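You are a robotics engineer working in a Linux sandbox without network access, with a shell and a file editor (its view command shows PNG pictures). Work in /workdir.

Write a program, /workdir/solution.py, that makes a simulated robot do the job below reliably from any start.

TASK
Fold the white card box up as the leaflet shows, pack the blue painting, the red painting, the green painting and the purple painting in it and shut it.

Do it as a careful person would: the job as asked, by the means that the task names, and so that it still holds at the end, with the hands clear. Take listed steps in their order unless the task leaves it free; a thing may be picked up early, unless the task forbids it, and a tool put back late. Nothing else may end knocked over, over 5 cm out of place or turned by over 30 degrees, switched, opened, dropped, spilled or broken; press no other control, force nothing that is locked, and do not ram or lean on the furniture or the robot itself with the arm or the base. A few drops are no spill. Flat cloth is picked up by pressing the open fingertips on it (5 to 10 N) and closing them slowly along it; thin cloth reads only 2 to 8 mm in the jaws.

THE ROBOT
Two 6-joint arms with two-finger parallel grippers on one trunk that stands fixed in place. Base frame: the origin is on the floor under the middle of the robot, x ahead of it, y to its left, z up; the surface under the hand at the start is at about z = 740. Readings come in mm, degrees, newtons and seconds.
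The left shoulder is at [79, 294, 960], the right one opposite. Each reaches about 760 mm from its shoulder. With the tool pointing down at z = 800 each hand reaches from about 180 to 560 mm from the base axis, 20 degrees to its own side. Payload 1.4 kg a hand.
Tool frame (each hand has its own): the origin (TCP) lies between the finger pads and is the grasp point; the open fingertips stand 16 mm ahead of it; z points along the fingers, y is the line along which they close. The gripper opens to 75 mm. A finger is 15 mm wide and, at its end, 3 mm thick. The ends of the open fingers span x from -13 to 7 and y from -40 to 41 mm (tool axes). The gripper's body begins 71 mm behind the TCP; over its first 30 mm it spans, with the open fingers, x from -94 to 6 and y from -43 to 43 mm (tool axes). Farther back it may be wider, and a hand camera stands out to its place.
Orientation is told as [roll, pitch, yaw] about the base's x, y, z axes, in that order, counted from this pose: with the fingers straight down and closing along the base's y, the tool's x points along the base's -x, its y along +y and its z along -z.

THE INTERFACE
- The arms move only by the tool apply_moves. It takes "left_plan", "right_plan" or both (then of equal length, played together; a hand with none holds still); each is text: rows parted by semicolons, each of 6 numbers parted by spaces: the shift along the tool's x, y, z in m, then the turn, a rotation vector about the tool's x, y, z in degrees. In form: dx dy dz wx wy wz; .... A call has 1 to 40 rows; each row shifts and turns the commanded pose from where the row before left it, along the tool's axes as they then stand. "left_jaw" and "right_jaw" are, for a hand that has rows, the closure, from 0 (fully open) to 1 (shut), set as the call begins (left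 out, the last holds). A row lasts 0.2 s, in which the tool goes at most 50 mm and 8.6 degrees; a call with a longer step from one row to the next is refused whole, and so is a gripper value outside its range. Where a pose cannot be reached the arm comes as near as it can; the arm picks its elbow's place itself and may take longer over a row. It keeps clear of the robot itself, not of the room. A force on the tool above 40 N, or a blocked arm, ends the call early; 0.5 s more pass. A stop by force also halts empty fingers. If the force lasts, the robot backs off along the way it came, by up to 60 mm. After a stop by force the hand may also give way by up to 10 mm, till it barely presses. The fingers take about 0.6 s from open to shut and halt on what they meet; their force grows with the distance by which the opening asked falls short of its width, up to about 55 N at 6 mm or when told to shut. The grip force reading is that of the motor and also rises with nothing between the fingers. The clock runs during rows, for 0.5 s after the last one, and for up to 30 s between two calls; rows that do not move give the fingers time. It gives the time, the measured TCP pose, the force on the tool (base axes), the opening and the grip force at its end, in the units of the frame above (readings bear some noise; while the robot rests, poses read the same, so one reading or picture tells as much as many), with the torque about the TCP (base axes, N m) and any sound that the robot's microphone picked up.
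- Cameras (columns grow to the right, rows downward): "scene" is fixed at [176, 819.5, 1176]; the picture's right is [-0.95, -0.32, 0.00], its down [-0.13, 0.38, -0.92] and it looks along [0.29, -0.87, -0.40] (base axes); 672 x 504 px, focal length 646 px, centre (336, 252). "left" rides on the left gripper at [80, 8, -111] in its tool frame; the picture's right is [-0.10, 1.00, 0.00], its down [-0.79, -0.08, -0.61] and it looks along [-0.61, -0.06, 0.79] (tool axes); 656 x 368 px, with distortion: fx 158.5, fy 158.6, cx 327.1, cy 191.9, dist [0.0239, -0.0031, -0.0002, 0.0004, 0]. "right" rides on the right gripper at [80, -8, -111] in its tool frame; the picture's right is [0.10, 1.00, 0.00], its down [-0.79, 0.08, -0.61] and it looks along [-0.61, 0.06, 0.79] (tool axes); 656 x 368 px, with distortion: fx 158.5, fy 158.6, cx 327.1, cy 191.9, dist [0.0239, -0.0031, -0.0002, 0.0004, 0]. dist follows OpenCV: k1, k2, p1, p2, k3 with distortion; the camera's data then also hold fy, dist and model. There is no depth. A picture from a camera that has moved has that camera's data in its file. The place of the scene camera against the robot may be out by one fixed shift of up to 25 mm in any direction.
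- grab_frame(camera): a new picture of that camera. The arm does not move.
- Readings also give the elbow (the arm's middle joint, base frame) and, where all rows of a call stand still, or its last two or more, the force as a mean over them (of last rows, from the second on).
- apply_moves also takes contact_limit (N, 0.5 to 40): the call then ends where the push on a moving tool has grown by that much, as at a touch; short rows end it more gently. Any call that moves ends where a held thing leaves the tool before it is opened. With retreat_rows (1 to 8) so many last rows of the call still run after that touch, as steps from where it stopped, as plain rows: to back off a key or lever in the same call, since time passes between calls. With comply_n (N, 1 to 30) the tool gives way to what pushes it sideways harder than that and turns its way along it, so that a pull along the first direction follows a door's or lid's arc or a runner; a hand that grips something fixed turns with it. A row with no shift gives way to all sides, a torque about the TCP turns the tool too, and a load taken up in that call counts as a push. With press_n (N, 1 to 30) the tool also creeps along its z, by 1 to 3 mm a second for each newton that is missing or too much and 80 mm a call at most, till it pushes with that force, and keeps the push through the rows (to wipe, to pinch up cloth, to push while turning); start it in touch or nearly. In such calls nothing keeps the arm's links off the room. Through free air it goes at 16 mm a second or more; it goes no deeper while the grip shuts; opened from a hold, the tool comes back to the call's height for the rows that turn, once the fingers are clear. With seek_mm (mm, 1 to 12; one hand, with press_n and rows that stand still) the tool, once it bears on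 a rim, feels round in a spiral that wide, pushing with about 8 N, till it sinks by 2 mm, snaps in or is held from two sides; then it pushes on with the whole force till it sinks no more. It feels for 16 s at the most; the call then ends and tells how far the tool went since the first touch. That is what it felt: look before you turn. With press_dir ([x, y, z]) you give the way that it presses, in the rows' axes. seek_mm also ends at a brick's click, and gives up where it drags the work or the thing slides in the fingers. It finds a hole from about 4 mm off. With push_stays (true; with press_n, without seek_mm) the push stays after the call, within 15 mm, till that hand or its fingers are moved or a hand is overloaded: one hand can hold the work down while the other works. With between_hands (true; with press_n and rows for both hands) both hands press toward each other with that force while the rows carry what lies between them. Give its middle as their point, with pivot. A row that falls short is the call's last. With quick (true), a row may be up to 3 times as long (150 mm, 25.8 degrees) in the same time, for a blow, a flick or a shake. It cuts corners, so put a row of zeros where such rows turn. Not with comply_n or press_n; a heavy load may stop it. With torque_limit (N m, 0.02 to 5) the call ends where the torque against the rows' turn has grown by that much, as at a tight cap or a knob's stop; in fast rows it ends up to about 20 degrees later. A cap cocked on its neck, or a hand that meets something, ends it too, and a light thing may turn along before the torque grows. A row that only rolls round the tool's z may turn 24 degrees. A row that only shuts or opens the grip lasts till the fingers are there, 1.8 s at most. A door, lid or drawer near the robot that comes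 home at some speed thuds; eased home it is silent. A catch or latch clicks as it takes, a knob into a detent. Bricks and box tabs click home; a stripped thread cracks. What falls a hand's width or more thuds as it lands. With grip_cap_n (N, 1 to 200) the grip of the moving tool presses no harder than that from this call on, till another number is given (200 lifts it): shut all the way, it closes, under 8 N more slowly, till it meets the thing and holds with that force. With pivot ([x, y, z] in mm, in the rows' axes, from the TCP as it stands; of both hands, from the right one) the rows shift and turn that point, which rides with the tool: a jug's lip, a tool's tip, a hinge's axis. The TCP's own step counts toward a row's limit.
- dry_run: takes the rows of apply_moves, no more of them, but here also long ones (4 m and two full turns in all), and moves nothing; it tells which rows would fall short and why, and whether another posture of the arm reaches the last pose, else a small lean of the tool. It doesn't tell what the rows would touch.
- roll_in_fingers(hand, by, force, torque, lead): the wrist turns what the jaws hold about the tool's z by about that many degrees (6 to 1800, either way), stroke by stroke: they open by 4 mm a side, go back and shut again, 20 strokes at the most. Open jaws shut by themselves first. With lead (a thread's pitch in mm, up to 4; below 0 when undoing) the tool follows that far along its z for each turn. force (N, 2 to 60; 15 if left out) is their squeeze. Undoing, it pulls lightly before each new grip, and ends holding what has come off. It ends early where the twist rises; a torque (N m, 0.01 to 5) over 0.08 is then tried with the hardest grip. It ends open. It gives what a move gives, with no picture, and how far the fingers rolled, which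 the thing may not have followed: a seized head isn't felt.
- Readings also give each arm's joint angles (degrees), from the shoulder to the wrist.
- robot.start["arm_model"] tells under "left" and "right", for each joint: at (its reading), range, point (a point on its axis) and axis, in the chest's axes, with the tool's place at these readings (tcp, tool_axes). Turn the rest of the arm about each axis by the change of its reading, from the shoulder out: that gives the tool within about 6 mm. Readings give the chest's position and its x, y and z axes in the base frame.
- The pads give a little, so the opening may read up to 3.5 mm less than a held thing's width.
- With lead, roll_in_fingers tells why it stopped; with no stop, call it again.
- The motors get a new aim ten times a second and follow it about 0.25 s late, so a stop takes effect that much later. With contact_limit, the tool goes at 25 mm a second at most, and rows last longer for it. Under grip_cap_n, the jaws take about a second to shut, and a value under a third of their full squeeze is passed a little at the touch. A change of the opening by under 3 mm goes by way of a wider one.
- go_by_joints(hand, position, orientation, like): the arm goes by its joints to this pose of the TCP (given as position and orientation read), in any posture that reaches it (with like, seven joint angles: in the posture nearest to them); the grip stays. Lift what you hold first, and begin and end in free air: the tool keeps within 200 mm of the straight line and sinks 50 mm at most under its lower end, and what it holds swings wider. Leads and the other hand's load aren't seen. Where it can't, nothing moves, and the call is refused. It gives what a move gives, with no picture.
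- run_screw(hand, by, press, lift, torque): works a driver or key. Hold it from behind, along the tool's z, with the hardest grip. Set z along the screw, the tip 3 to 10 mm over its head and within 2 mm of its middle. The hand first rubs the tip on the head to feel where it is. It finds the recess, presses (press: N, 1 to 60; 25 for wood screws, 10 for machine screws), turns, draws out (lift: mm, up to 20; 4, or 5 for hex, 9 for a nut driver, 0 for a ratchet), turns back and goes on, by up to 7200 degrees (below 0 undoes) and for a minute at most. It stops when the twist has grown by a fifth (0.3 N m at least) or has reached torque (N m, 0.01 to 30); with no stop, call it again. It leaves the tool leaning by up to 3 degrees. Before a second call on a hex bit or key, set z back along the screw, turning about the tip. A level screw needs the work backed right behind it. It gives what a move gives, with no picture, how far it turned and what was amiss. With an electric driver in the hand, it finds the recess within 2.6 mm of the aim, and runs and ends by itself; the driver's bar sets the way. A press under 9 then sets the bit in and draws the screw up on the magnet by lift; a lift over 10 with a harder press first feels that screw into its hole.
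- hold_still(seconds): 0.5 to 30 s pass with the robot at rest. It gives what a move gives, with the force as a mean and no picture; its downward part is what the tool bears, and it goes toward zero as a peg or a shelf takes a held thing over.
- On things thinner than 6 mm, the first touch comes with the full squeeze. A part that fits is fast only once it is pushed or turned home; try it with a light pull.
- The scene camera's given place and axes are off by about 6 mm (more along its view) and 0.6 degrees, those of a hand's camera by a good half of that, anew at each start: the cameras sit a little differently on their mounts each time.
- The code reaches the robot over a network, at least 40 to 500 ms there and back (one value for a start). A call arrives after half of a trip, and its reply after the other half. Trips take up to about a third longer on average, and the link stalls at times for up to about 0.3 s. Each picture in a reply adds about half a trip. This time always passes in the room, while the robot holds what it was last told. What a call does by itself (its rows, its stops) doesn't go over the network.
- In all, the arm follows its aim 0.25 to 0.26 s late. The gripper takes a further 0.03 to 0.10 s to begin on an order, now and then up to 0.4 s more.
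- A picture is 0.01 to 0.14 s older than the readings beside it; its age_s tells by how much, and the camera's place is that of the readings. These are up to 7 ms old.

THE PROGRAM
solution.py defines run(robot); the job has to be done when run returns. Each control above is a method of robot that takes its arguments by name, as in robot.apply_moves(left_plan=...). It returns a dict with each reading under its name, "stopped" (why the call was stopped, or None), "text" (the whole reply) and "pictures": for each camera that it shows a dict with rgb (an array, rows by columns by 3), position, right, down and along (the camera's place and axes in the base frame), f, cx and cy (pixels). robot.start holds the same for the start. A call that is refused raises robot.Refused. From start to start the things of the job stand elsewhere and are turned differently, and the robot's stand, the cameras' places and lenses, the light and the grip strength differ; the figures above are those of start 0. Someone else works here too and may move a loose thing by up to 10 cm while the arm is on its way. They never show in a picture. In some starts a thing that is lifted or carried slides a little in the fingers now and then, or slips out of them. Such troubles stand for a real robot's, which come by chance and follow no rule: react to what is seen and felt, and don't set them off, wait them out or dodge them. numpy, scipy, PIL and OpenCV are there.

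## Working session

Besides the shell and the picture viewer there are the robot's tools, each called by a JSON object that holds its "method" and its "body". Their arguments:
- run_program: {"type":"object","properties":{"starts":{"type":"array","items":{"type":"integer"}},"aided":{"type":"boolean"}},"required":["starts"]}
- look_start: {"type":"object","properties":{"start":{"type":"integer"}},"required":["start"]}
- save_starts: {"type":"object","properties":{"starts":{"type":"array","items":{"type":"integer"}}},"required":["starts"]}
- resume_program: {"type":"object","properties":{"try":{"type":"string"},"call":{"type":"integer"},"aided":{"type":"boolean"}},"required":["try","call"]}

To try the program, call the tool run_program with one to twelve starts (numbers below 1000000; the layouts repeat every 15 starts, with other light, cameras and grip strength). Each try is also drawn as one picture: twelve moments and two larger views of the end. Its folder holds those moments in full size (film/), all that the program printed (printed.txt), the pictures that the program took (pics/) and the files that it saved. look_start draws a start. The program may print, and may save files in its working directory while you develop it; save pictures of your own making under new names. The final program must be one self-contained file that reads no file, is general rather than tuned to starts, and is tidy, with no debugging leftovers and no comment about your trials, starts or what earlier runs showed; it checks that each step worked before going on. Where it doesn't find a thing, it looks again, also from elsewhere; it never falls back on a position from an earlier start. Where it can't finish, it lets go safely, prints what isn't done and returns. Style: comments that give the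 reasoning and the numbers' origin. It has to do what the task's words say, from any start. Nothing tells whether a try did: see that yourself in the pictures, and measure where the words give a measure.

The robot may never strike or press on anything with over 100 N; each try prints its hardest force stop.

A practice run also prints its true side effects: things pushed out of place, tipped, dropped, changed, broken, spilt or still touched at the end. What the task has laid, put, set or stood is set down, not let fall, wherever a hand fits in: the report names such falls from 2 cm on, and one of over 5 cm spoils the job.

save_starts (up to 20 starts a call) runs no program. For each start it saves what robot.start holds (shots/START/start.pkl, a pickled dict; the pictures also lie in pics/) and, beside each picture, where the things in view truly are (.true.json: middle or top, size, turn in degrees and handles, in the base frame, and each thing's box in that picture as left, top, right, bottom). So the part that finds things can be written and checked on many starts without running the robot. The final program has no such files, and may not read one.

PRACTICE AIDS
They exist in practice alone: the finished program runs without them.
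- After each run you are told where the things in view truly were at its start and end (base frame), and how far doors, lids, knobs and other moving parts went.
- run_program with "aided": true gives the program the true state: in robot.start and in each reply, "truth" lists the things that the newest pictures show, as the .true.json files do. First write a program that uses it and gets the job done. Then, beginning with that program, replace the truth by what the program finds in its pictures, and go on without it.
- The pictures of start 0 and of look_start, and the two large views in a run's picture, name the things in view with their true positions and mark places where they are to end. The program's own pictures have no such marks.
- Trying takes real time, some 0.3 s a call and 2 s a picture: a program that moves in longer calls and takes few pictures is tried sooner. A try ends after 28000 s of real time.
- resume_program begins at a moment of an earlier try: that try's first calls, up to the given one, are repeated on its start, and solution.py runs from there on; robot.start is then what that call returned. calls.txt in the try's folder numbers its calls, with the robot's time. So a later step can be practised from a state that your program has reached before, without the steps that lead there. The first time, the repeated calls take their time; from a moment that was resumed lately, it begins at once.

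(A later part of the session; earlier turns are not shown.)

```bash
cd /workdir/dev; cat p_see.py
```

```text
# ---------------------------------------------------------------- the box

CARD = 3.0


def _panels():
    """name: (parent, point on the crease, axis that folds it up, outline, which outline edges are cut)."""
    def both(half, cuts):
        return half + [(-x, y) for x, y in half[::-1]], cuts
    table = {
        'floor': (None, None, None, *both([(91.5, -69), (91.5, 69)], '0000')),
        'front': ('floor', (0, -69), -X, *both([(93.2, -112.2), (93.2, -75), (91.5, -69)], '100010')),
        'top': ('front', (0, -112.2), -X, *both([(89, -118.7), (89, -112.2)], '0000')),
        'inner': ('top', (0, -118.7), -X, *both([(32, -160.3), (35, -163.2), (66.5, -163.2), (69, -160.3), (86, -160.3), (89, -118.7)], '010110110101')),
        'back': ('floor', (0, 69), X, *both([(91.5, 69), (91.5, 112.3)], '1010')),
        'lid': ('back', (0, 112.3), X, *both([(87, 112.3), (87, 240)], '0000')),
        'flap': ('lid', (0, 240), X, *both([(82.5, 240), (70.6, 275.7)], '1110')),
    }
    right = {
        'side': ('floor', (91.5, 0), -Y, [(91.5, -65.7), (134.6, -65.7), (134.6, 65.7), (91.5, 65.7)], '0100'),
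        'ear': ('side', (0, -65.7), -X, [(94.8, -122), (122.7, -122), (132.7, -101.7), (132.7, -65.7), (94.8, -65.7)], '11101'),
        'heel': ('side', (0, 65.7), X, [(94.8, 65.7), (132.7, 65.7), (132.7, 96.4), (122.7, 116.6), (94.8, 116.6)], '01111'),
        'wing': ('lid', (87, 0), -Y, [(87, 118.5), (94, 119.5), (98.5, 122.2), (110.4, 135.2), (122.2, 157), (122.2, 220.6), (87, 234.4)], '0011110'),
    }
    for name, (parent, point, axis, outline, cuts) in right.items():
        table[name + 'R'] = (parent + 'R' * (parent == 'side'), point, axis, outline, cuts)
        table[name + 'L'] = (parent + 'L' * (parent == 'side'), (-point[0], point[1]), axis * [1, -1, 1],
                             [(-x, y) for x, y in outline[::-1]], cuts[-2::-1] + cuts[-1])
    return table


PANELS = _panels()
NAMES = list(PANELS)
CREASES = NAMES[1:]
SLOTS = [[(s * 50.3 - 18.3, -64.9), (s * 50.3 - 18.3, -60.3), (s * 50.3 + 18.3, -60.3), (s * 50.3 + 18.3, -64.9)] for s in (1, -1)]


def _edge_samples(step=5.0):
    """Points along the cut edges and the creases: panel, flat place, direction, and whether the edge is cut."""
    rows = []
    loops = [(k, PANELS[n][3], PANELS[n][4]) for k, n in enumerate(NAMES)] + [(0, slot, '1111') for slot in SLOTS]
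    for k, outline, cuts in loops:
        _, point, axis = PANELS[NAMES[k]][:3]
        for a, b, cut in zip(np.array(outline, float), np.roll(outline, -1, 0), cuts):
            length = np.linalg.norm(b - a)
            if cut == '1' or (k and np.allclose((np.array([a, b]) - point) @ axis[1::-1], 0)):
                n = max(1, int((length - 4) / step))
                d = (b - a) / length
                rows += [(k, *(a + b) / 2 + d * step * (i - (n - 1) / 2), *d, cut == '1') for i in range(n)]
    rows = np.array(rows)
    return rows[:, 0].astype(int), rows[:, 1:3], rows[:, 3:5], rows[:, 5] > 0


def _borders():
    """Each panel's convex hull as eight half planes (x, y, offset), negative inside."""
    out = np.tile([0.0, 0.0, -1.0], (len(NAMES), 8, 1))
    for k, name in enumerate(NAMES):
        planes = ConvexHull(PANELS[name][3]).equations
        out[k, :len(planes)] = planes
    return out


def _rim(name):
    """A panel's outline in pieces so short that the lens leaves them straight."""
    outline = np.array(PANELS[name][3], float)
    P = np.vstack([np.linspace(a, b, 1 + int(np.linalg.norm(b - a) / 20), endpoint=False) for a, b in zip(outline, np.roll(outline, -1, 0))])
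    return np.c_[P, np.full(len(P), CARD / 2)]


def lineage(name):
    return [name] + (lineage(PANELS[name][0]) if PANELS[name][0] else [])


EDGE_PANEL, EDGE_POINT, EDGE_ALONG, EDGE_CUT = _edge_samples()
BORDERS, RIMS = _borders(), [_rim(name) for name in NAMES]
PARENT = np.array([NAMES.index(PANELS[name][0] or name) for name in NAMES])
MOVES = np.array([[crease in lineage(name) for crease in NAMES] for name in NAMES])


def frames(angles):
    """For each panel the move that takes its flat coordinates to its folded place in the floor's frame."""
    out = {'floor': np.eye(4)}
    for name in CREASES:
        parent, point, axis = PANELS[name][:3]
        out[name] = out[parent] @ about(axis, angles.get(name, 0.0), [*point, CARD / 2])
    return out


def placed(B, angles):
    return B @ np.array(list(frames(angles).values()))


def yaw_of(B):
    return np.degrees(np.arctan2(B[1, 0], B[0, 0]))


def flat_pose(x, y, yaw):
    return tf(rot(Z, yaw), [x, y, TABLE])


def slid(B, step):
    """The pose moved over the bench by (x, y, yaw)."""
    return tf(rot(Z, step[2]) @ B[:3, :3], B[:3, 3] + [step[0], step[1], 0])


# ---------------------------------------------------------------- pictures

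BENCH = np.array([1.0, 0.84, 0.61])


class View:
    """One picture, with its lens and the best known pose of its camera.

    `tint` is the bench's colour in this camera; `hands` are the grippers' poses and openings, which tell their black from shadow.
    """

    def __init__(self, picture, tint=None, pose=None, hands=None):
        axes = np.array([picture['right'], picture['down'], picture['along']], float).T
        self.pose = tf(Ro.from_matrix(axes).as_matrix(), picture['position']) if pose is None else pose
        self.f = np.array([picture['f'], picture.get('fy', picture['f'])], float)
        self.centre = np.array([picture['cx'], picture['cy']], float)
        self.dist = np.array(picture.get('dist', np.zeros(5)), float)
        rgb = np.asarray(picture['rgb'], np.float32)
        self.level = float(np.percentile(rgb[..., 2], 97))
        black = (rgb.max(2) < max(45, 0.36 * self.level)).astype(np.uint8)
        if hands:
            near = np.zeros_like(black)
            for T, gap in hands:
                for part in hand_parts(gap):
                    P = ap(T, part)
                    P = P[ap(inv(self.pose), P)[:, 2] > 15]
                    if len(P):
                        cv2.fillConvexPoly(near, cv2.convexHull(self.project(P).astype(np.int32)), 1)
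            black &= cv2.dilate(near, np.ones((13, 13), np.uint8))
        self.black = cv2.dilate(cv2.morphologyEx(black, cv2.MORPH_OPEN, np.ones((3, 3) if hands else (9, 9), np.uint8)), np.ones((5, 5), np.uint8))
        self.rgb = rgb
        if tint is None:
            colours, seen, _ = from_above(self, (470, 0), (210, 400), 10, TABLE)
            tint = np.median(colours[seen] / (colours[seen][:, :1] + 1), 0)
        self.tint = tint
        self.rgb = rgb * (BENCH / tint).astype(np.float32)
        self.blue = cv2.GaussianBlur(rgb[..., 2], (0, 0), 0.6)
        soft = cv2.GaussianBlur(self.rgb, (0, 0), 0.8) + 3
        self.pale = np.minimum(soft[..., 2] / soft[..., 0], 1.0)
        card = np.clip((self.pale - 0.76) / 0.1, -1, 1) * (self.black == 0) * (soft.min(2) > 0.4 * soft.max(2))
        card = cv2.resize(card.astype(np.float32), None, fx=1 / 3, fy=1 / 3, interpolation=cv2.INTER_AREA)
        P = self.on_level(3 * np.indices(card.shape)[::-1].reshape(2, -1).T + 1, TABLE).reshape(*card.shape, 3)
        self.card = np.where((np.abs(P[..., 0] - 470) < 280) & (np.abs(P[..., 1]) < 480), card, np.minimum(card, 0))

    def project(self, P, pose=None):
        Pc = ap(inv(self.pose if pose is None else pose), P)
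        z = np.maximum(Pc[..., 2], np.hypot(Pc[..., 0], Pc[..., 1]) / 4 + 1e-6)
        x, y = Pc[..., 0] / z, Pc[..., 1] / z
        k1, k2, p1, p2, k3 = self.dist
        r = np.minimum(x * x + y * y, 7.0)
        g = 1 + r * (k1 + r * (k2 + r * k3))
        return np.stack([x * g + 2 * p1 * x * y + p2 * (r + 2 * x * x), y * g + p1 * (r + 2 * y * y) + 2 * p2 * x * y], -1) * self.f + self.centre

    def rays(self, uv):
        K = np.array([[self.f[0], 0, self.centre[0]], [0, self.f[1], self.centre[1]], [0, 0, 1]])
        xy = cv2.undistortPoints(np.asarray(uv, float).reshape(-1, 1, 2), K, self.dist).reshape(-1, 2)
        return np.c_[xy, np.ones(len(xy))]

    def on_level(self, uv, height):
        """Where these pixels' rays meet a level plane; far away if they don't."""
        d = self.rays(uv) @ self.pose[:3, :3].T
        return self.pose[:3, 3] + d * (self.pose[2, 3] - height) / np.maximum(-d[:, 2:], 1e-3)

    def sample(self, image, uv, outside=np.nan):
        uv = uv.astype(np.float32)
        return cv2.remap(image, uv[..., 0], uv[..., 1], cv2.INTER_LINEAR, borderMode=cv2.BORDER_CONSTANT, borderValue=(outside,) * 3)

    def shows(self, P):
        return self.sample(self.black, self.project(P), 1) == 0


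def from_above(view, middle, half, scale, height):
    """The picture laid on a level plane: rows run along the base's x, columns along its y."""
    u, v = (np.arange(-h, h + 1e-6, scale) for h in half)
    P = np.stack(np.broadcast_arrays(middle[0] + u[:, None], middle[1] + v[None], height), -1)
    return view.sample(view.rgb, view.project(P), 0), view.shows(P), P


def visible_edges(view, pose, F, panels):
    """The samples of these panels that a camera at `pose` should see as an edge: panel, point, pixel, outward normal in the picture, and kind.

    A face that looks up or into the box is white, and ends where the light falls (kind 0). A face that looks at the bench is
    as brown as the bench: there the outline counts, which is a rise of light beyond a dark cut edge (1) or else a step either way (2).
    A crease counts where it is an outline, with both its panels on one side of the line of sight.
    """
    index = np.flatnonzero(panels[EDGE_PANEL])
    k, cut, eye = EDGE_PANEL[index], EDGE_CUT[index], pose[:3, 3]
    G, flat_out = F[k], EDGE_ALONG[index, ::-1] * [1, -1]
    P = np.einsum('kij,kj->ki', G[:, :3, :2], EDGE_POINT[index]) + G[:, :3, 2] * CARD / 2 + G[:, :3, 3]
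    along, out, parent_out = (np.einsum('kij,kj->ki', M[:, :3, :2], d) for M, d in ((G, EDGE_ALONG[index]), (G, flat_out), (F[PARENT[k]], flat_out)))
    sight = eye - P
    across = np.cross(along, sight)
    across /= np.linalg.norm(across, axis=1)[:, None] + 1e-9
    a, b = (across * out).sum(1), (across * parent_out).sum(1)
    across *= np.sign(a)[:, None]
    side = np.sign((sight * G[:, :3, 2]).sum(1))
    face, strip = G[:, :3, 2] * side[:, None], (sight * out).sum(1) > 0
    kind = np.where(cut & (face[:, 2] > -0.35 * side), 0, np.where(cut & strip, 1, 2))
    P = P + CARD / 2 * np.where(cut[:, None], face * np.where(kind == 1, -1, 1)[:, None], across)
    keep = np.where(cut, np.abs(a) > 0.08, a * b < 0) & view.shows(ap(view.pose @ inv(pose), P)[None])[0]
    k, cut, P, along, across, kind = (values[keep] for values in (k, cut, P, along, across, kind))
    Q, e = ((points[None] - F[:, None, :3, 3]) @ F[:, :3, :3] - CARD / 2 * Z for points in (P, eye[None]))
    t = Q[..., 2] / (Q[..., 2] - e[..., 2] + 1e-9)
    hit = Q[..., :2] + t[..., None] * (e - Q)[..., :2]
    covered = (t > 0) & (t < 1) & ((hit @ BORDERS[..., :2].transpose(0, 2, 1) + BORDERS[:, None, :, 2]).max(2) < 1.0)
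    covered[k, np.arange(len(k))] = False
    covered[PARENT[k], np.arange(len(k))] &= cut
    free = ~covered.any(0)
    uv, ahead, aside = view.project(np.array([P, P + 0.1 * along, P + 0.1 * across])[:, free], pose)
    normal = (ahead - uv)[:, ::-1] * [1, -1]
    normal *= (np.sign(((aside - uv) * normal).sum(1)) / (np.linalg.norm(normal, axis=1) + 1e-12))[:, None]
    return k[free], P[free], uv, normal, kind[free]


def edge_steps(view, uv, normal, kind, reach):
    """How much the picture looks like an edge of that kind, at half-pixel offsets out to `reach` across each sample."""
    s = np.arange(-reach - 1, reach + 1.01, 0.5)
    points = uv[:, None] + s[None, :, None] * normal[:, None]
    blue, pale = (sum(view.sample(image, points + d * normal[:, None, ::-1] * [1, -1]) for d in (-2, 0, 2)) / 3 for image in (view.blue, view.pale))
    blue[view.sample(view.black, points, 1) > 0] = np.nan
    fall = (blue[:, :-4] - blue[:, 4:]) / (np.maximum(blue[:, :-4], blue[:, 4:]) + 0.25 * view.level)
    fade = 0.4 * np.maximum(pale[:, :-4] - pale[:, 4:], 0)
    white = np.clip((pale[:, :-4] - 0.66) / 0.12, 0, 1) * (np.maximum(fall, -0.6 * fall * (pale[:, 4:] > 0.78)) + fade)
    return s[2:-2], np.nan_to_num(np.choose(kind[:, None], [white, -fall, np.abs(fall) + fade]))


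def cover(view, F):
    """How much more card than bench is seen where the box shows white faces, in patches of 5 x 5 pixels."""
    mask, eye = np.zeros(view.card.shape, np.uint8), view.pose[:3, 3]
    rims = [ap(T, rim) for T, rim in zip(F, RIMS)]
    outlines = np.split(np.round((view.project(np.vstack(rims)) - 1) / 3 * 8).astype(np.int32), np.cumsum([len(rim) for rim in RIMS])[:-1])
    side = np.sign(((eye - F[:, :3, 3]) * F[:, :3, 2]).sum(1))
    for k in np.argsort([(rim[:, 2].max() > TABLE + 12) * 1000 - np.linalg.norm(rim.mean(0) - eye) for rim in rims]):
        cv2.fillPoly(mask, [outlines[k]], int(side[k] * (F[k, 2, 2] + 0.35) > 0), shift=3)
    return float(view.card[mask > 0].sum()) * 9 / 25


def agreement(views, cameras, F, panels, reach):
    """Edge samples of these panels that the pictures bear out, less those that they don't, plus a share of the covered card."""
    total = 0.0
    for view, pose in zip(views, cameras):
        uv, normal, kind = visible_edges(view, pose, F, panels)[2:]
        total += 0.3 * cover(view, F)
        if len(uv):
            total += (np.clip(edge_steps(view, uv, normal, kind, reach)[1].max(1) / 0.16, 0, 1) - 0.55).sum()
    return total


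def nudge(C, x):
    """The pose turned about its own origin by x[:3] degrees and shifted by x[3:6] mm."""
    return tf(cv2.Rodrigues(np.radians(x[:3]))[0] @ C[:3, :3], C[:3, 3] + x[3:6])


class Fit:
    """The box's place, its creases and the cameras' poses, drawn to the edges in some pictures by robust least squares.

    `box` (mm, degrees), `creases` (name: degrees) and `camera` (degrees, mm) give how far each may be off; panels of `skip` are left out.
    Afterwards hits and samples count each panel's edge samples that were found and looked for, and spread tells how well each crease is known.
    """

    def __init__(self, views, B, angles, creases, box=(8, 3), camera=(0.25, 0.8), skip=(), reaches=(10, 6, 3, 2, 2)):
        prior = np.r_[box[0], box[0], box[1], [creases.get(name, 0) for name in CREASES], np.tile(np.repeat(camera, 3), len(views))]
        prior, n = np.diag(1 / (prior ** 2 + 1e-6)), 3 + len(CREASES)
        panels, x, H = ~MOVES[:, [NAMES.index(name) for name in skip]].any(1), np.zeros(len(prior)), prior
        for reach in (*reaches, None):
            self.B, self.angles = slid(B, x), {name: angles.get(name, 0.0) + d for name, d in zip(CREASES, x[3:])}
            self.cameras = [nudge(view.pose, d) for view, d in zip(views, x[n:].reshape(-1, 6))]
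            k, miss, J = (np.concatenate(part) for part in zip(*(self.measure(views, i, panels, reach or 2) for i in range(len(views)))))
            found, step = np.isfinite(miss), np.zeros(len(x))
            for _ in range(6 if reach else 0):
                w = 1 / (1 + ((miss + J @ step)[found] / (reach / 4)) ** 2) ** 2 / 0.9 ** 2
                H = J[found].T @ (J[found] * w[:, None]) + prior
                step = -np.linalg.solve(H, J[found].T @ (w * miss[found]) + prior @ x)
            x = x + step
        self.hits, self.samples = (dict(zip(NAMES, np.bincount(some, minlength=len(NAMES)))) for some in (k[np.abs(miss) < 1.0], k))
        spread = np.sqrt(np.diag(np.linalg.inv(H)))
        self.spread, self.doubt = dict(zip(CREASES, spread[3:])), max(spread[0], spread[1], 2 * spread[2])
        self.found = sum(self.hits.values())
        self.missed, self.share = len(k) - self.found, self.found / (len(k) + 1e-9)

    def measure(self, views, i, panels, reach):
        """For each edge sample in one picture: its panel, how many pixels the model lies beyond the edge, and how that changes with each unknown."""
        view, pose, F = views[i], self.cameras[i], placed(self.B, self.angles)
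        k, P, uv, normal, kind = visible_edges(view, pose, F, panels)
        J = np.zeros((len(k), 3 + len(CREASES) + 6 * len(views)))
        if not len(k):
            return k, np.zeros(0), J
        s, step = edge_steps(view, uv, normal, kind, reach)
        rows = np.arange(len(k))
        j = np.clip((np.minimum(step, 0.35) * (1 - 0.5 * (s / reach) ** 2) + 0.2 * step).argmax(1), 1, len(s) - 2)
        j = np.clip(j + np.sign(step[rows, j + 1] - step[rows, j - 1]).astype(int) * (np.maximum(step[rows, j + 1], step[rows, j - 1]) > step[rows, j]), 1, len(s) - 2)
        a, b, c = step[rows, j - 1], step[rows, j], step[rows, j + 1]
        miss = np.where(b > 0.07, -s[j] - 0.25 * np.clip((a - c) / (a - 2 * b + c - 1e-9), -2, 2), np.nan)
        g = ((view.project(P + 0.01 * np.eye(3)[:, None], pose) - uv) * normal).sum(2).T / 0.01

        def turning(point):
            return np.radians(np.cross(P - point, g))
        J[:, :2], J[:, 2] = g[:, :2], turning(self.B[:3, 3])[:, 2]
        for m, name in enumerate(CREASES, 1):
            J[:, 2 + m] = MOVES[k, m] * (turning(ap(F[m], [*PANELS[name][1], CARD / 2])) @ F[m, :3, :3] @ PANELS[name][2])
        J[:, 3 + len(CREASES) + 6 * i:][:, :6] = -np.c_[turning(pose[:3, 3]), g]
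        return k, miss, J


def search_box(views, B, angles):
    """Places near B, best first, at which the box's outline covers most card. A loose thing may have been moved by 10 cm."""
    F = placed(np.eye(4), angles)

    def score(x):
        return sum(cover(view, slid(B, x) @ F) for view in views)
    places = []
    for x in sorted(itertools.product(range(-120, 121, 40), range(-120, 121, 40), range(-36, 37, 18)), key=score)[:-5:-1]:
        for size in (16, 8, 4, 2):
            for _ in range(6):
                x, last = max((x + size * np.array(d) * [1, 1, 0.45] for d in STRIDES), key=score), x
                if np.allclose(x, last):
                    break
        places.append(slid(B, x))
    return places


STRIDES = [d for d in sorted(itertools.product((0, 1, -1), repeat=3), key=np.count_nonzero) if np.count_nonzero(d) < 3]


def scan(views, fit, angles, names):
    """The angles with the named creases set as the pictures bear out best; the expected ones win a near tie."""
    panels, step = MOVES[:, [NAMES.index(name) for name in names]].any(1), 3 * len(names)
    options = [{**angles, **dict(zip(names, values))} for values in itertools.product(*(np.arange(*SPANS.get(name, (0, 125)), step) for name in names))]
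    return max([angles] + options, key=lambda option: agreement(views, fit.cameras, placed(fit.B, option), panels, 1 + step / 6) + 3 * (option is angles))


# No crease rests beyond 125 degrees; only the ears can also be bent the wrong way.
SPANS = {name: (-30, 125) for name in ('earR', 'earL', 'heelR', 'heelL')}


def track(views, B, angles, unsure=(), fixed=()):
    """The fit of the box near B. Each group in `unsure` names creases that may stand at any angle; `fixed` ones can't have moved."""
    creases = {name: 0.6 if name in fixed else 3 for name in CREASES}

    def settle(place):
        return Fit(views, place, angles, {name: spread / 3 for name, spread in creases.items()}, skip=[group[0] for group in unsure], reaches=(10, 8, 6, 4, 2, 2))

    def merit(fit):
        return fit.found - 0.8 * fit.missed + 0.3 * sum(cover(view, placed(fit.B, angles)) for view in views)
    fit = settle(B)
    if fit.share < 0.9 or fit.doubt > 2:
        fit = max([fit] + [settle(place) for place in search_box(views, B, angles)], key=merit)
        fit = max([fit] + [settle(slid(fit.B, 12 * np.array(d))) for d in STRIDES[1:] if not d[2]], key=merit)
    for _ in range(2):
        for group in unsure:
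            angles = scan(views, fit, angles, group)
        fit = Fit(views, fit.B, angles, {**creases, **{name: 6 for group in unsure for name in group}}, reaches=(5, 3, 2, 2))
        unsure = [(name,) for name in CREASES if name not in fixed and fit.hits[name] < 0.4 * fit.samples[name] - 4]
        if not unsure:
            break
    return fit


def fingertips(view, mount):
    """The pixel of each open finger's point, found as the apex of its dark outline against the card."""
    tips = []
    for guess in view.project(TIP_MARKS, mount):
        u, v = np.meshgrid(np.arange(-13, 13, 0.125), np.arange(-13, 16, 0.125))
        patch = view.sample(view.blue, np.stack([u, v], -1) + guess)
        dark, light = np.percentile(patch, [4, 70])
        if light - dark < 0.3 * view.level:
            return None
        count, labels, stats, _ = cv2.connectedComponentsWithStats((patch < dark + 0.45 * (light - dark)).astype(np.uint8))
        rows, cols = np.nonzero(labels == 1 + stats[1:, cv2.CC_STAT_AREA].argmax())
        top = rows < rows.min() + 12
        if rows.min() == 0 or np.ptp(cols[top]) > 48:
            return None
        tips.append(guess + [u[0, 0] + cols[top].mean() / 8, v[0, 0] + rows.min() / 8])
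    return np.array(tips)


TIP_MARKS = np.array([[6.0, -39.2, -2.1], [6.0, 39.2, -2.1]])


def match_blank(view, middle, span, yaws, scale=4.0):
    """The flat blank's best place near `middle`, by its white against the bench, and a score up to 1."""
    reach = 320
    rgb, seen, _ = from_above(view, middle, (span + reach,) * 2, scale, TABLE + CARD)
    white = np.clip((rgb[..., 2] / (rgb[..., 0] + 1) - 0.77) / 0.08, -1, 1)
    white[(rgb.min(2) < 0.7 * rgb.max(2)) | (rgb[..., 2] < 0.4 * view.level)] = -1
    white = (white * seen).astype(np.float32)
    best = (-1.0, None)
    for yaw in yaws:
        R = rot(Z, yaw)[:2, :2]
        shape = np.zeros((int(2 * reach / scale) + 1,) * 2, np.uint8)
        for panel in PANELS.values():
            cv2.fillPoly(shape, [np.round((np.array(panel[3]) @ R.T + reach)[:, ::-1] / scale * 16).astype(np.int32)], 1, shift=4)
        band = np.ones((int(48 / scale) + 1,) * 2, np.uint8)
        template = 2.0 * shape - cv2.dilate(shape, band) - 0.6 * cv2.erode(shape, band)
        scores = cv2.matchTemplate(white, template.astype(np.float32), cv2.TM_CCORR) / np.abs(template).sum()
        _, score, _, (col, row) = cv2.minMaxLoc(scores)
        if score > best[0]:
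            best = (score, flat_pose(middle[0] - span + row * scale, middle[1] - span + col * scale, yaw))
    return best
```

```bash
cd /workdir/dev; cat p_arm.py
```

```text
# ---------------------------------------------------------------- the arms

STIFFNESS = np.array([80, 80, 80, 10, 10, 10]) * np.pi / 180
DEAD_BAND = np.array([0.28, 0.68, 0.55, 0.38, 0.4, 0.38])
BACKLASH = np.array([0.125, 0.03, 0.02, 0.03, 0.04, 0.03])
SAG = np.array([0, 0.04, 0.1, 0.4, 0.5, 0.5])
PLAY = np.array([0, 0, 0, 0.06, 0.06, 0.06])


class Trouble(Exception):
    """A step of the job did not work."""


class Stopped(Trouble):
    """The controller ended a move early."""


def jacobian(hand, q):
    T, points, axes = forward(hand, q)
    return np.vstack([np.cross(axes, T[:3, 3] - points).T * np.pi / 180, axes.T])


def weight_torque(hand, q):
    T, P, A = forward(hand, q)
    masses = np.array([0, 1.5, 1.0, 0.45, 0.4, 0.8])
    centres = np.array([P[0], (P[1] + P[2]) / 2, (P[2] + P[3]) / 2, (P[3] + P[4]) / 2, P[4], ap(T, [-35, 0, -105])])
    lever = np.cumsum((masses[:, None] * centres)[::-1], 0)[::-1] - np.cumsum(masses[::-1])[::-1, None] * P
    return -9.81e-3 * (A[:, 0] * lever[:, 1] - A[:, 1] * lever[:, 0])


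class Arm:
    """What is known of one arm: its calibration, what it was told and where it has got to."""

    def __init__(self, hand, start):
        self.hand = hand
        self.errors = np.zeros(12)
        self.local = np.eye(4)
        self.told = read_pose(start, hand)
        self.mount = inv(self.told) @ View(start['pictures'][hand]).given
        self.band, self.bias, self.trim = DEAD_BAND.copy(), np.zeros(6), np.zeros(6)
        self.way, self.slack, self.push = np.zeros(6), np.zeros(6), np.zeros(6)
        self.q = inverse(hand, self.told)[0]
        self.read(start)
        self.aim, self.sure = self.q.copy(), True

    def read(self, reply):
        q = inverse(self.hand, read_pose(reply, self.hand))[0]
        self.slack = np.clip(self.slack + (q - self.q) / 0.25, -1, 1)
        self.q = q
        self.force = np.array(reply[self.hand + '_wrist_force'], float)
        self.torque = np.array(reply[self.hand + '_torque'], float)
        self.width = reply[self.hand + '_gripper_width']

    def halt(self, moved):
        """After a stop the controller may aim at the measured pose; the force reading tells whether it does."""
        lag = inverse(self.hand, self.told)[0] - self.q
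        felt = self.effort(self.q, -np.r_[self.force, 1000 * self.torque]) / STIFFNESS
        if moved or np.linalg.norm((lag - felt) * STIFFNESS) > np.linalg.norm(felt * STIFFNESS) + 1:
            self.told, self.aim = forward(self.hand, self.q + felt * (np.linalg.norm(self.force) > 6))[0], self.q.copy()
            self.push, self.trim = np.zeros(6), np.zeros(6)
        self.sure = False

    def effort(self, q, push):
        """The joint torques that make the fingertips exert a force (N) and a moment (N mm)."""
        J = jacobian(self.hand, q)
        return J[:3].T @ push[:3] * (0.18 / np.pi) + J[3:].T @ push[3:] / 1000

    def give(self, q, slack, effort):
        torque = weight_torque(self.hand, q) - effort
        return SAG * torque + PLAY * np.tanh(torque / 0.1) - BACKLASH * slack

    def stand(self, errors):
        base = tf(None, arm_base(self.hand))
        return nudge(base, errors[6:]) @ inv(base)

    def model(self, links, errors):
        return self.stand(errors) @ forward(self.hand, links + errors[:6])[0]

    @property
    def links(self):
        lag = inverse(self.hand, self.told)[0] - self.q - self.bias
        return self.q + self.give(self.q, self.slack, STIFFNESS * (lag - np.clip(lag, -self.band, self.band)))

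    @property
    def pose(self):
        return self.local @ self.model(self.links, self.errors)

    @property
    def goal(self):
        return self.local @ self.model(self.aim + self.give(self.aim, self.way, self.effort(self.aim, self.push)), self.errors)

    def joints(self, G, push=np.zeros(6)):
        """The joint readings at which the fingertips truly are at G, and the room left to the joints' ends."""
        q, room = inverse(self.hand, inv(self.local @ self.stand(self.errors)) @ G)
        q = q - self.errors[:6]
        q = q - self.give(q, self.way, self.effort(q, push))
        return q, min(room, (q - LIMITS[:, 0]).min(), (LIMITS[:, 1] - q).min())

    def room(self, G):
        """Degrees to spare at G; 3 mm from the trunk count as one."""
        q, room = self.joints(G)
        return min(room, trunk_room(self.hand, q) / 3 - 3)

    def bearable(self, q, push, stuck=False):
        """The push, cut down to what the controller lets pass, if need be with the arm `stuck` where it is.

        It calls the arm blocked once the command lies 80 mm (50 mm and 4 mm a newton under load, 150 mm at most) or 28 degrees of a joint beyond it.
        """
        share = np.linspace(0, 1, 41)
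        turn = share[:, None] * self.effort(q, push) / STIFFNESS + stuck * (q - self.q)
        lag = np.linalg.norm(turn @ jacobian(self.hand, q)[:3].T, axis=1)
        fits = (lag < np.clip(30 + 4 * share * np.linalg.norm(push[:3]), 62, 128) + 8 * stuck) & (np.abs(turn).max(1) < 25)
        return push * share[fits].max(initial=0)

    def hardest(self, G):
        return self.bearable(self.joints(G)[0], np.r_[40 * Z, 0, 0, 0])[2]

    def order(self, q, push):
        """The pose to command so that the joints come to rest at q while the fingertips exert `push`."""
        free = q + self.effort(q, push) / STIFFNESS
        self.way = np.clip(self.way + (free - self.aim - self.effort(self.aim, self.push) / STIFFNESS) / 0.12, -1, 1)
        self.aim, self.push = q, push
        q = np.clip(free + self.band * self.way + self.bias + self.trim, LIMITS[:, 0] + 1.5, LIMITS[:, 1] - 1.5)
        q[2] = max(q[2], 24.0)
        return forward(self.hand, q)[0]

    def learn(self):
        """After a long free move, what is left of the error tunes the friction and weight terms."""
        error = np.clip(self.aim - self.q + self.trim, -0.6, 0.6)
        self.band = np.clip(self.band + 0.12 * error * self.way, 0.6 * DEAD_BAND, 1.6 * DEAD_BAND)
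        self.bias = np.clip(self.bias + 0.2 * error, -0.8, 0.8)


def row(A, B):
    D = inv(A @ tf(None, -TIP * Z)) @ B @ tf(None, -TIP * Z)
    return D[:3, 3], rotvec(D[:3, :3])


# Balls (link, x, y, z, radius) that cover an arm with the margin that its controller keeps, as dry_run tells it.
BALLS = np.array([(0, 0, 0, 264, 50), (0, 0, 0, 204, 52), (1, 16, 0, 60, 80), (1, 120, 0, 60, 28), (1, 175, 0, 60, 30), (1, 229, 0, 62, 45),
                  (1, 252, 0, 62, 45), (2, 22, 0, 0, 42), (2, 84, 0, 46, 25), (2, 55, 0, 71, 30), (3, -10, 0, 5, 29), (3, 5, 0, 72, 30),
                  (4, -45, 0, -164, 30), (4, -45, 0, -110, 40), (4, 82, 0, -128, 26), (4, 43, 0, -140, 12), (4, -45, 0, -60, 25)]
                 + [(4, x, side * y, z, r) for side in (1, -1) for x, y, z, r in ((3, 55, -76, 10), (-45, 52, -80, 13), (-85, 53, -76, 12), (-15, 36, -20, 15))], float)


def balls(hand, q):
    F = link_frames(hand, q)[BALLS[:, 0].astype(int)]
    return np.einsum('kij,kj->ki', F[:, :3, :3], BALLS[:, 1:4]) + F[:, :3, 3]


def apart(joints):
    """The least room between the two arms at these joint angles."""
    return (cdist(*(balls(hand, joints[hand]) for hand in HANDS)) - BALLS[:, 4] - BALLS[:, 4:]).min()


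def trunk_room(hand, q):
    """The room between an arm and the robot's pedestal, which is guarded out to x = 160, |y| = 250, z = 870."""
    P = balls(hand, q)
    beyond = np.c_[P[:, 0], np.abs(P[:, 1]), P[:, 2]] - [160, 250, 870]
    return (np.linalg.norm(np.maximum(beyond, 0), axis=1) + np.minimum(beyond.max(1), 0) - BALLS[:, 4]).min()


class Rig:
    """Both arms, moved in true poses of the point between their fingertips."""

    def __init__(self, robot):
        self.robot = robot
        self.arms = {hand: Arm(hand, robot.start) for hand in HANDS}
        self.heard = ''

    def __getitem__(self, hand):
        return self.arms[hand]

    def play(self, plans, jaws=None, **options):
        """Runs lists of (joint angles, push), one for each row."""
        count = max(len(plan) for plan in plans.values())
        orders = {h: [self[h].told] + [self[h].order(*plan[min(i, len(plan) - 1)]) for i in range(count)] for h, plan in plans.items()}
        steps = []
        for i in range(count):
            n = int(np.ceil(max(max(np.linalg.norm(d) / 48, np.linalg.norm(w) / 8.3, 1e-6) for d, w in (row(*o[i:i + 2]) for o in orders.values()))))
            steps += [{h: blend(o[i], o[i + 1], (k + 1) / n) for h, o in orders.items()} for k in range(n)]
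        for first in range(0, len(steps), 40):
            call = dict(options)
            for hand in plans:
                poses = [self[hand].told] + [step[hand] for step in steps[first:first + 40]]
                call[hand + '_plan'] = ';'.join('%.6f %.6f %.6f %.4f %.4f %.4f' % (*d / 1000, *w) for d, w in map(row, poses, poses[1:]))
                self[hand].told = poses[-1]
                if jaws and hand in jaws:
                    call[hand + '_jaw'] = float(np.clip(1 - jaws[hand] / 75.0, 0, 1))
            reply = self.robot.apply_moves(**call)
            self.heard += reply['text']
            for arm in self.arms.values():
                arm.read(reply)
            note(self, plans, reply)
            if reply['stopped'] or 'out of reach' in reply['text']:
                for hand, arm in self.arms.items():
                    arm.halt(hand in plans)
                raise Stopped(reply['stopped'] or 'a place is out of reach')

    def move(self, paths, jaws=None, mm=10.0, deg=5.0, rest=0, **options):
        """Straight lines through each hand's waypoints: poses, or pairs of a pose and the push there."""
        paths = {h: [(w[0], np.r_[w[1], 0, 0, 0][:6]) if isinstance(w, tuple) else (w, np.zeros(6)) for w in (p if isinstance(p, list) else [p])] for h, p in paths.items()}
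        plans = {h: [] for h in paths}
        here = {h: (self[h].goal, self[h].push) for h in paths}
        for i in range(max(len(p) for p in paths.values())):
            there = {h: p[min(i, len(p) - 1)] for h, p in paths.items()}
            n = int(np.ceil(max(max(np.linalg.norm(there[h][0][:3, 3] - here[h][0][:3, 3]) / mm, 1e-6,
                                    np.linalg.norm(rotvec(here[h][0][:3, :3].T @ there[h][0][:3, :3])) / deg,
                                    np.linalg.norm(there[h][1][:3] - here[h][1][:3]) / 2.5) for h in paths)))
            for h in paths:
                for t in np.arange(1, n + 1) / n:
                    push = here[h][1] * (1 - t) + there[h][1] * t
                    q, room = self[h].joints(blend(here[h][0], there[h][0], t), push)
                    check(h, q, room)
                    if room < -4:
                        raise Trouble('a place is out of the %s arm\'s reach' % h)
                    plans[h].append((q, self[h].bearable(q, push)))
            here = there
        self.play({h: plan + plan[-1:] * rest for h, plan in plans.items()}, jaws, **options)

    def travel(self, goals, jaws=None, over=TABLE + 75):
        """Flies the hands together, in turn, or with one of them parked first: whichever keeps them apart."""
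        def gap(stages):
            at, least = {h: self[h].goal for h in HANDS}, np.inf
            for stage in stages:
                ends = [{h: self[h].joints(shifted(T, Z * max(0.0, over - T[2, 3])))[0] for h, T in poses.items()} for poses in (at, {**at, **stage})]
                least = min([least] + [apart({h: ends[0][h] * (1 - t) + ends[1][h] * t for h in HANDS}) + 25 * abs(2 * t - 1) ** 3 for t in np.linspace(0, 1, 13)])
                at.update(stage)
            return least
        final = {**{h: self[h].goal for h in HANDS}, **goals}
        ways = [[goals]] + [[{h: goals[h]} for h in order if h in goals] for order in (HANDS, HANDS[::-1])]
        ways += [[{a: PARK[a]}, {b: final[b]}, {a: final[a]}] for a, b in (HANDS, HANDS[::-1])]
        for stage in max(ways, key=lambda stages: min(gap(stages), 30) - len(stages)):
            self.fly(stage, {h: w for h, w in (jaws or {}).items() if h in stage}, over)

    def fly(self, goals, jaws=None, over=None):
        """Through free air by the joints; with `over`, by way of that height above both ends."""
        legs = {}
        for hand, G in goals.items():
            arm = self[hand]
            arm.trim = np.zeros(6)
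            ends = [arm.goal, G]
            if over:
                ends[1:1] = [shifted(T, Z * max(0.0, over - T[2, 3])) for T in ends]
            legs[hand] = [arm.aim] + [arm.joints(T)[0] for T in ends[1:]]
            check(hand, *arm.joints(G))
            if arm.joints(G)[1] < -4:
                raise Trouble('a place is out of the %s arm\'s reach' % hand)
        plans = {hand: [] for hand in goals}
        for i in range(3 if over else 1):
            n = int(np.ceil(max(np.max(np.abs(leg[i + 1] - leg[i]) / [4, 4, 5, 7, 7, 8]) for leg in legs.values()))) + 1
            for hand, leg in legs.items():
                ease = [1 - (1 - t) ** 1.4 if i == (2 if over else 0) else t for t in np.arange(1, n + 1) / n]
                plans[hand] += [(leg[i] + (leg[i + 1] - leg[i]) * t, np.zeros(6)) for t in ease]
        self.play(plans, jaws)
        for hand in goals:
            arm = self[hand]
            if not getattr(arm, 'sure', True):
                turn = Ro.from_matrix(arm.told[:3, :3] @ DOWN).as_euler('xyz', degrees=True)
                arm.read(self.robot.go_by_joints(hand=hand, position=ap(arm.told, -TIP * Z).tolist(), orientation=turn.tolist()))
                arm.sure = True
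                say('resync', hand, inverse(hand, arm.told)[0] - arm.q)
            arm.learn()

    def settle(self, *hands, within=1.0, tries=4):
        """Works off the error that friction has left, in free air."""
        for _ in range(tries):
            off = [h for h in hands if np.linalg.norm(self[h].pose[:3, 3] - self[h].goal[:3, 3]) > within]
            if not off:
                break
            for hand in off:
                arm = self[hand]
                error = arm.aim - arm.q
                wrong = np.abs(error) * np.linalg.norm(jacobian(hand, arm.q)[:3], axis=0) > 0.45 * within
                turned = wrong & (error * arm.way < 0)
                arm.trim = np.clip(arm.trim + np.where(turned, -0.25 * arm.band * np.sign(error), 0.8 * error * wrong), -1.5, 1.5)
                arm.way = np.where(wrong, np.sign(error), arm.way)
            self.play({h: [(self[h].aim, self[h].push)] for h in off})

    def look(self, camera):
        view = View(self.robot.grab_frame(camera=camera)['pictures'][camera])
        if camera in HANDS:
            view.pose = self[camera].pose @ self[camera].mount
        shot(self, camera, view)
        return view
```

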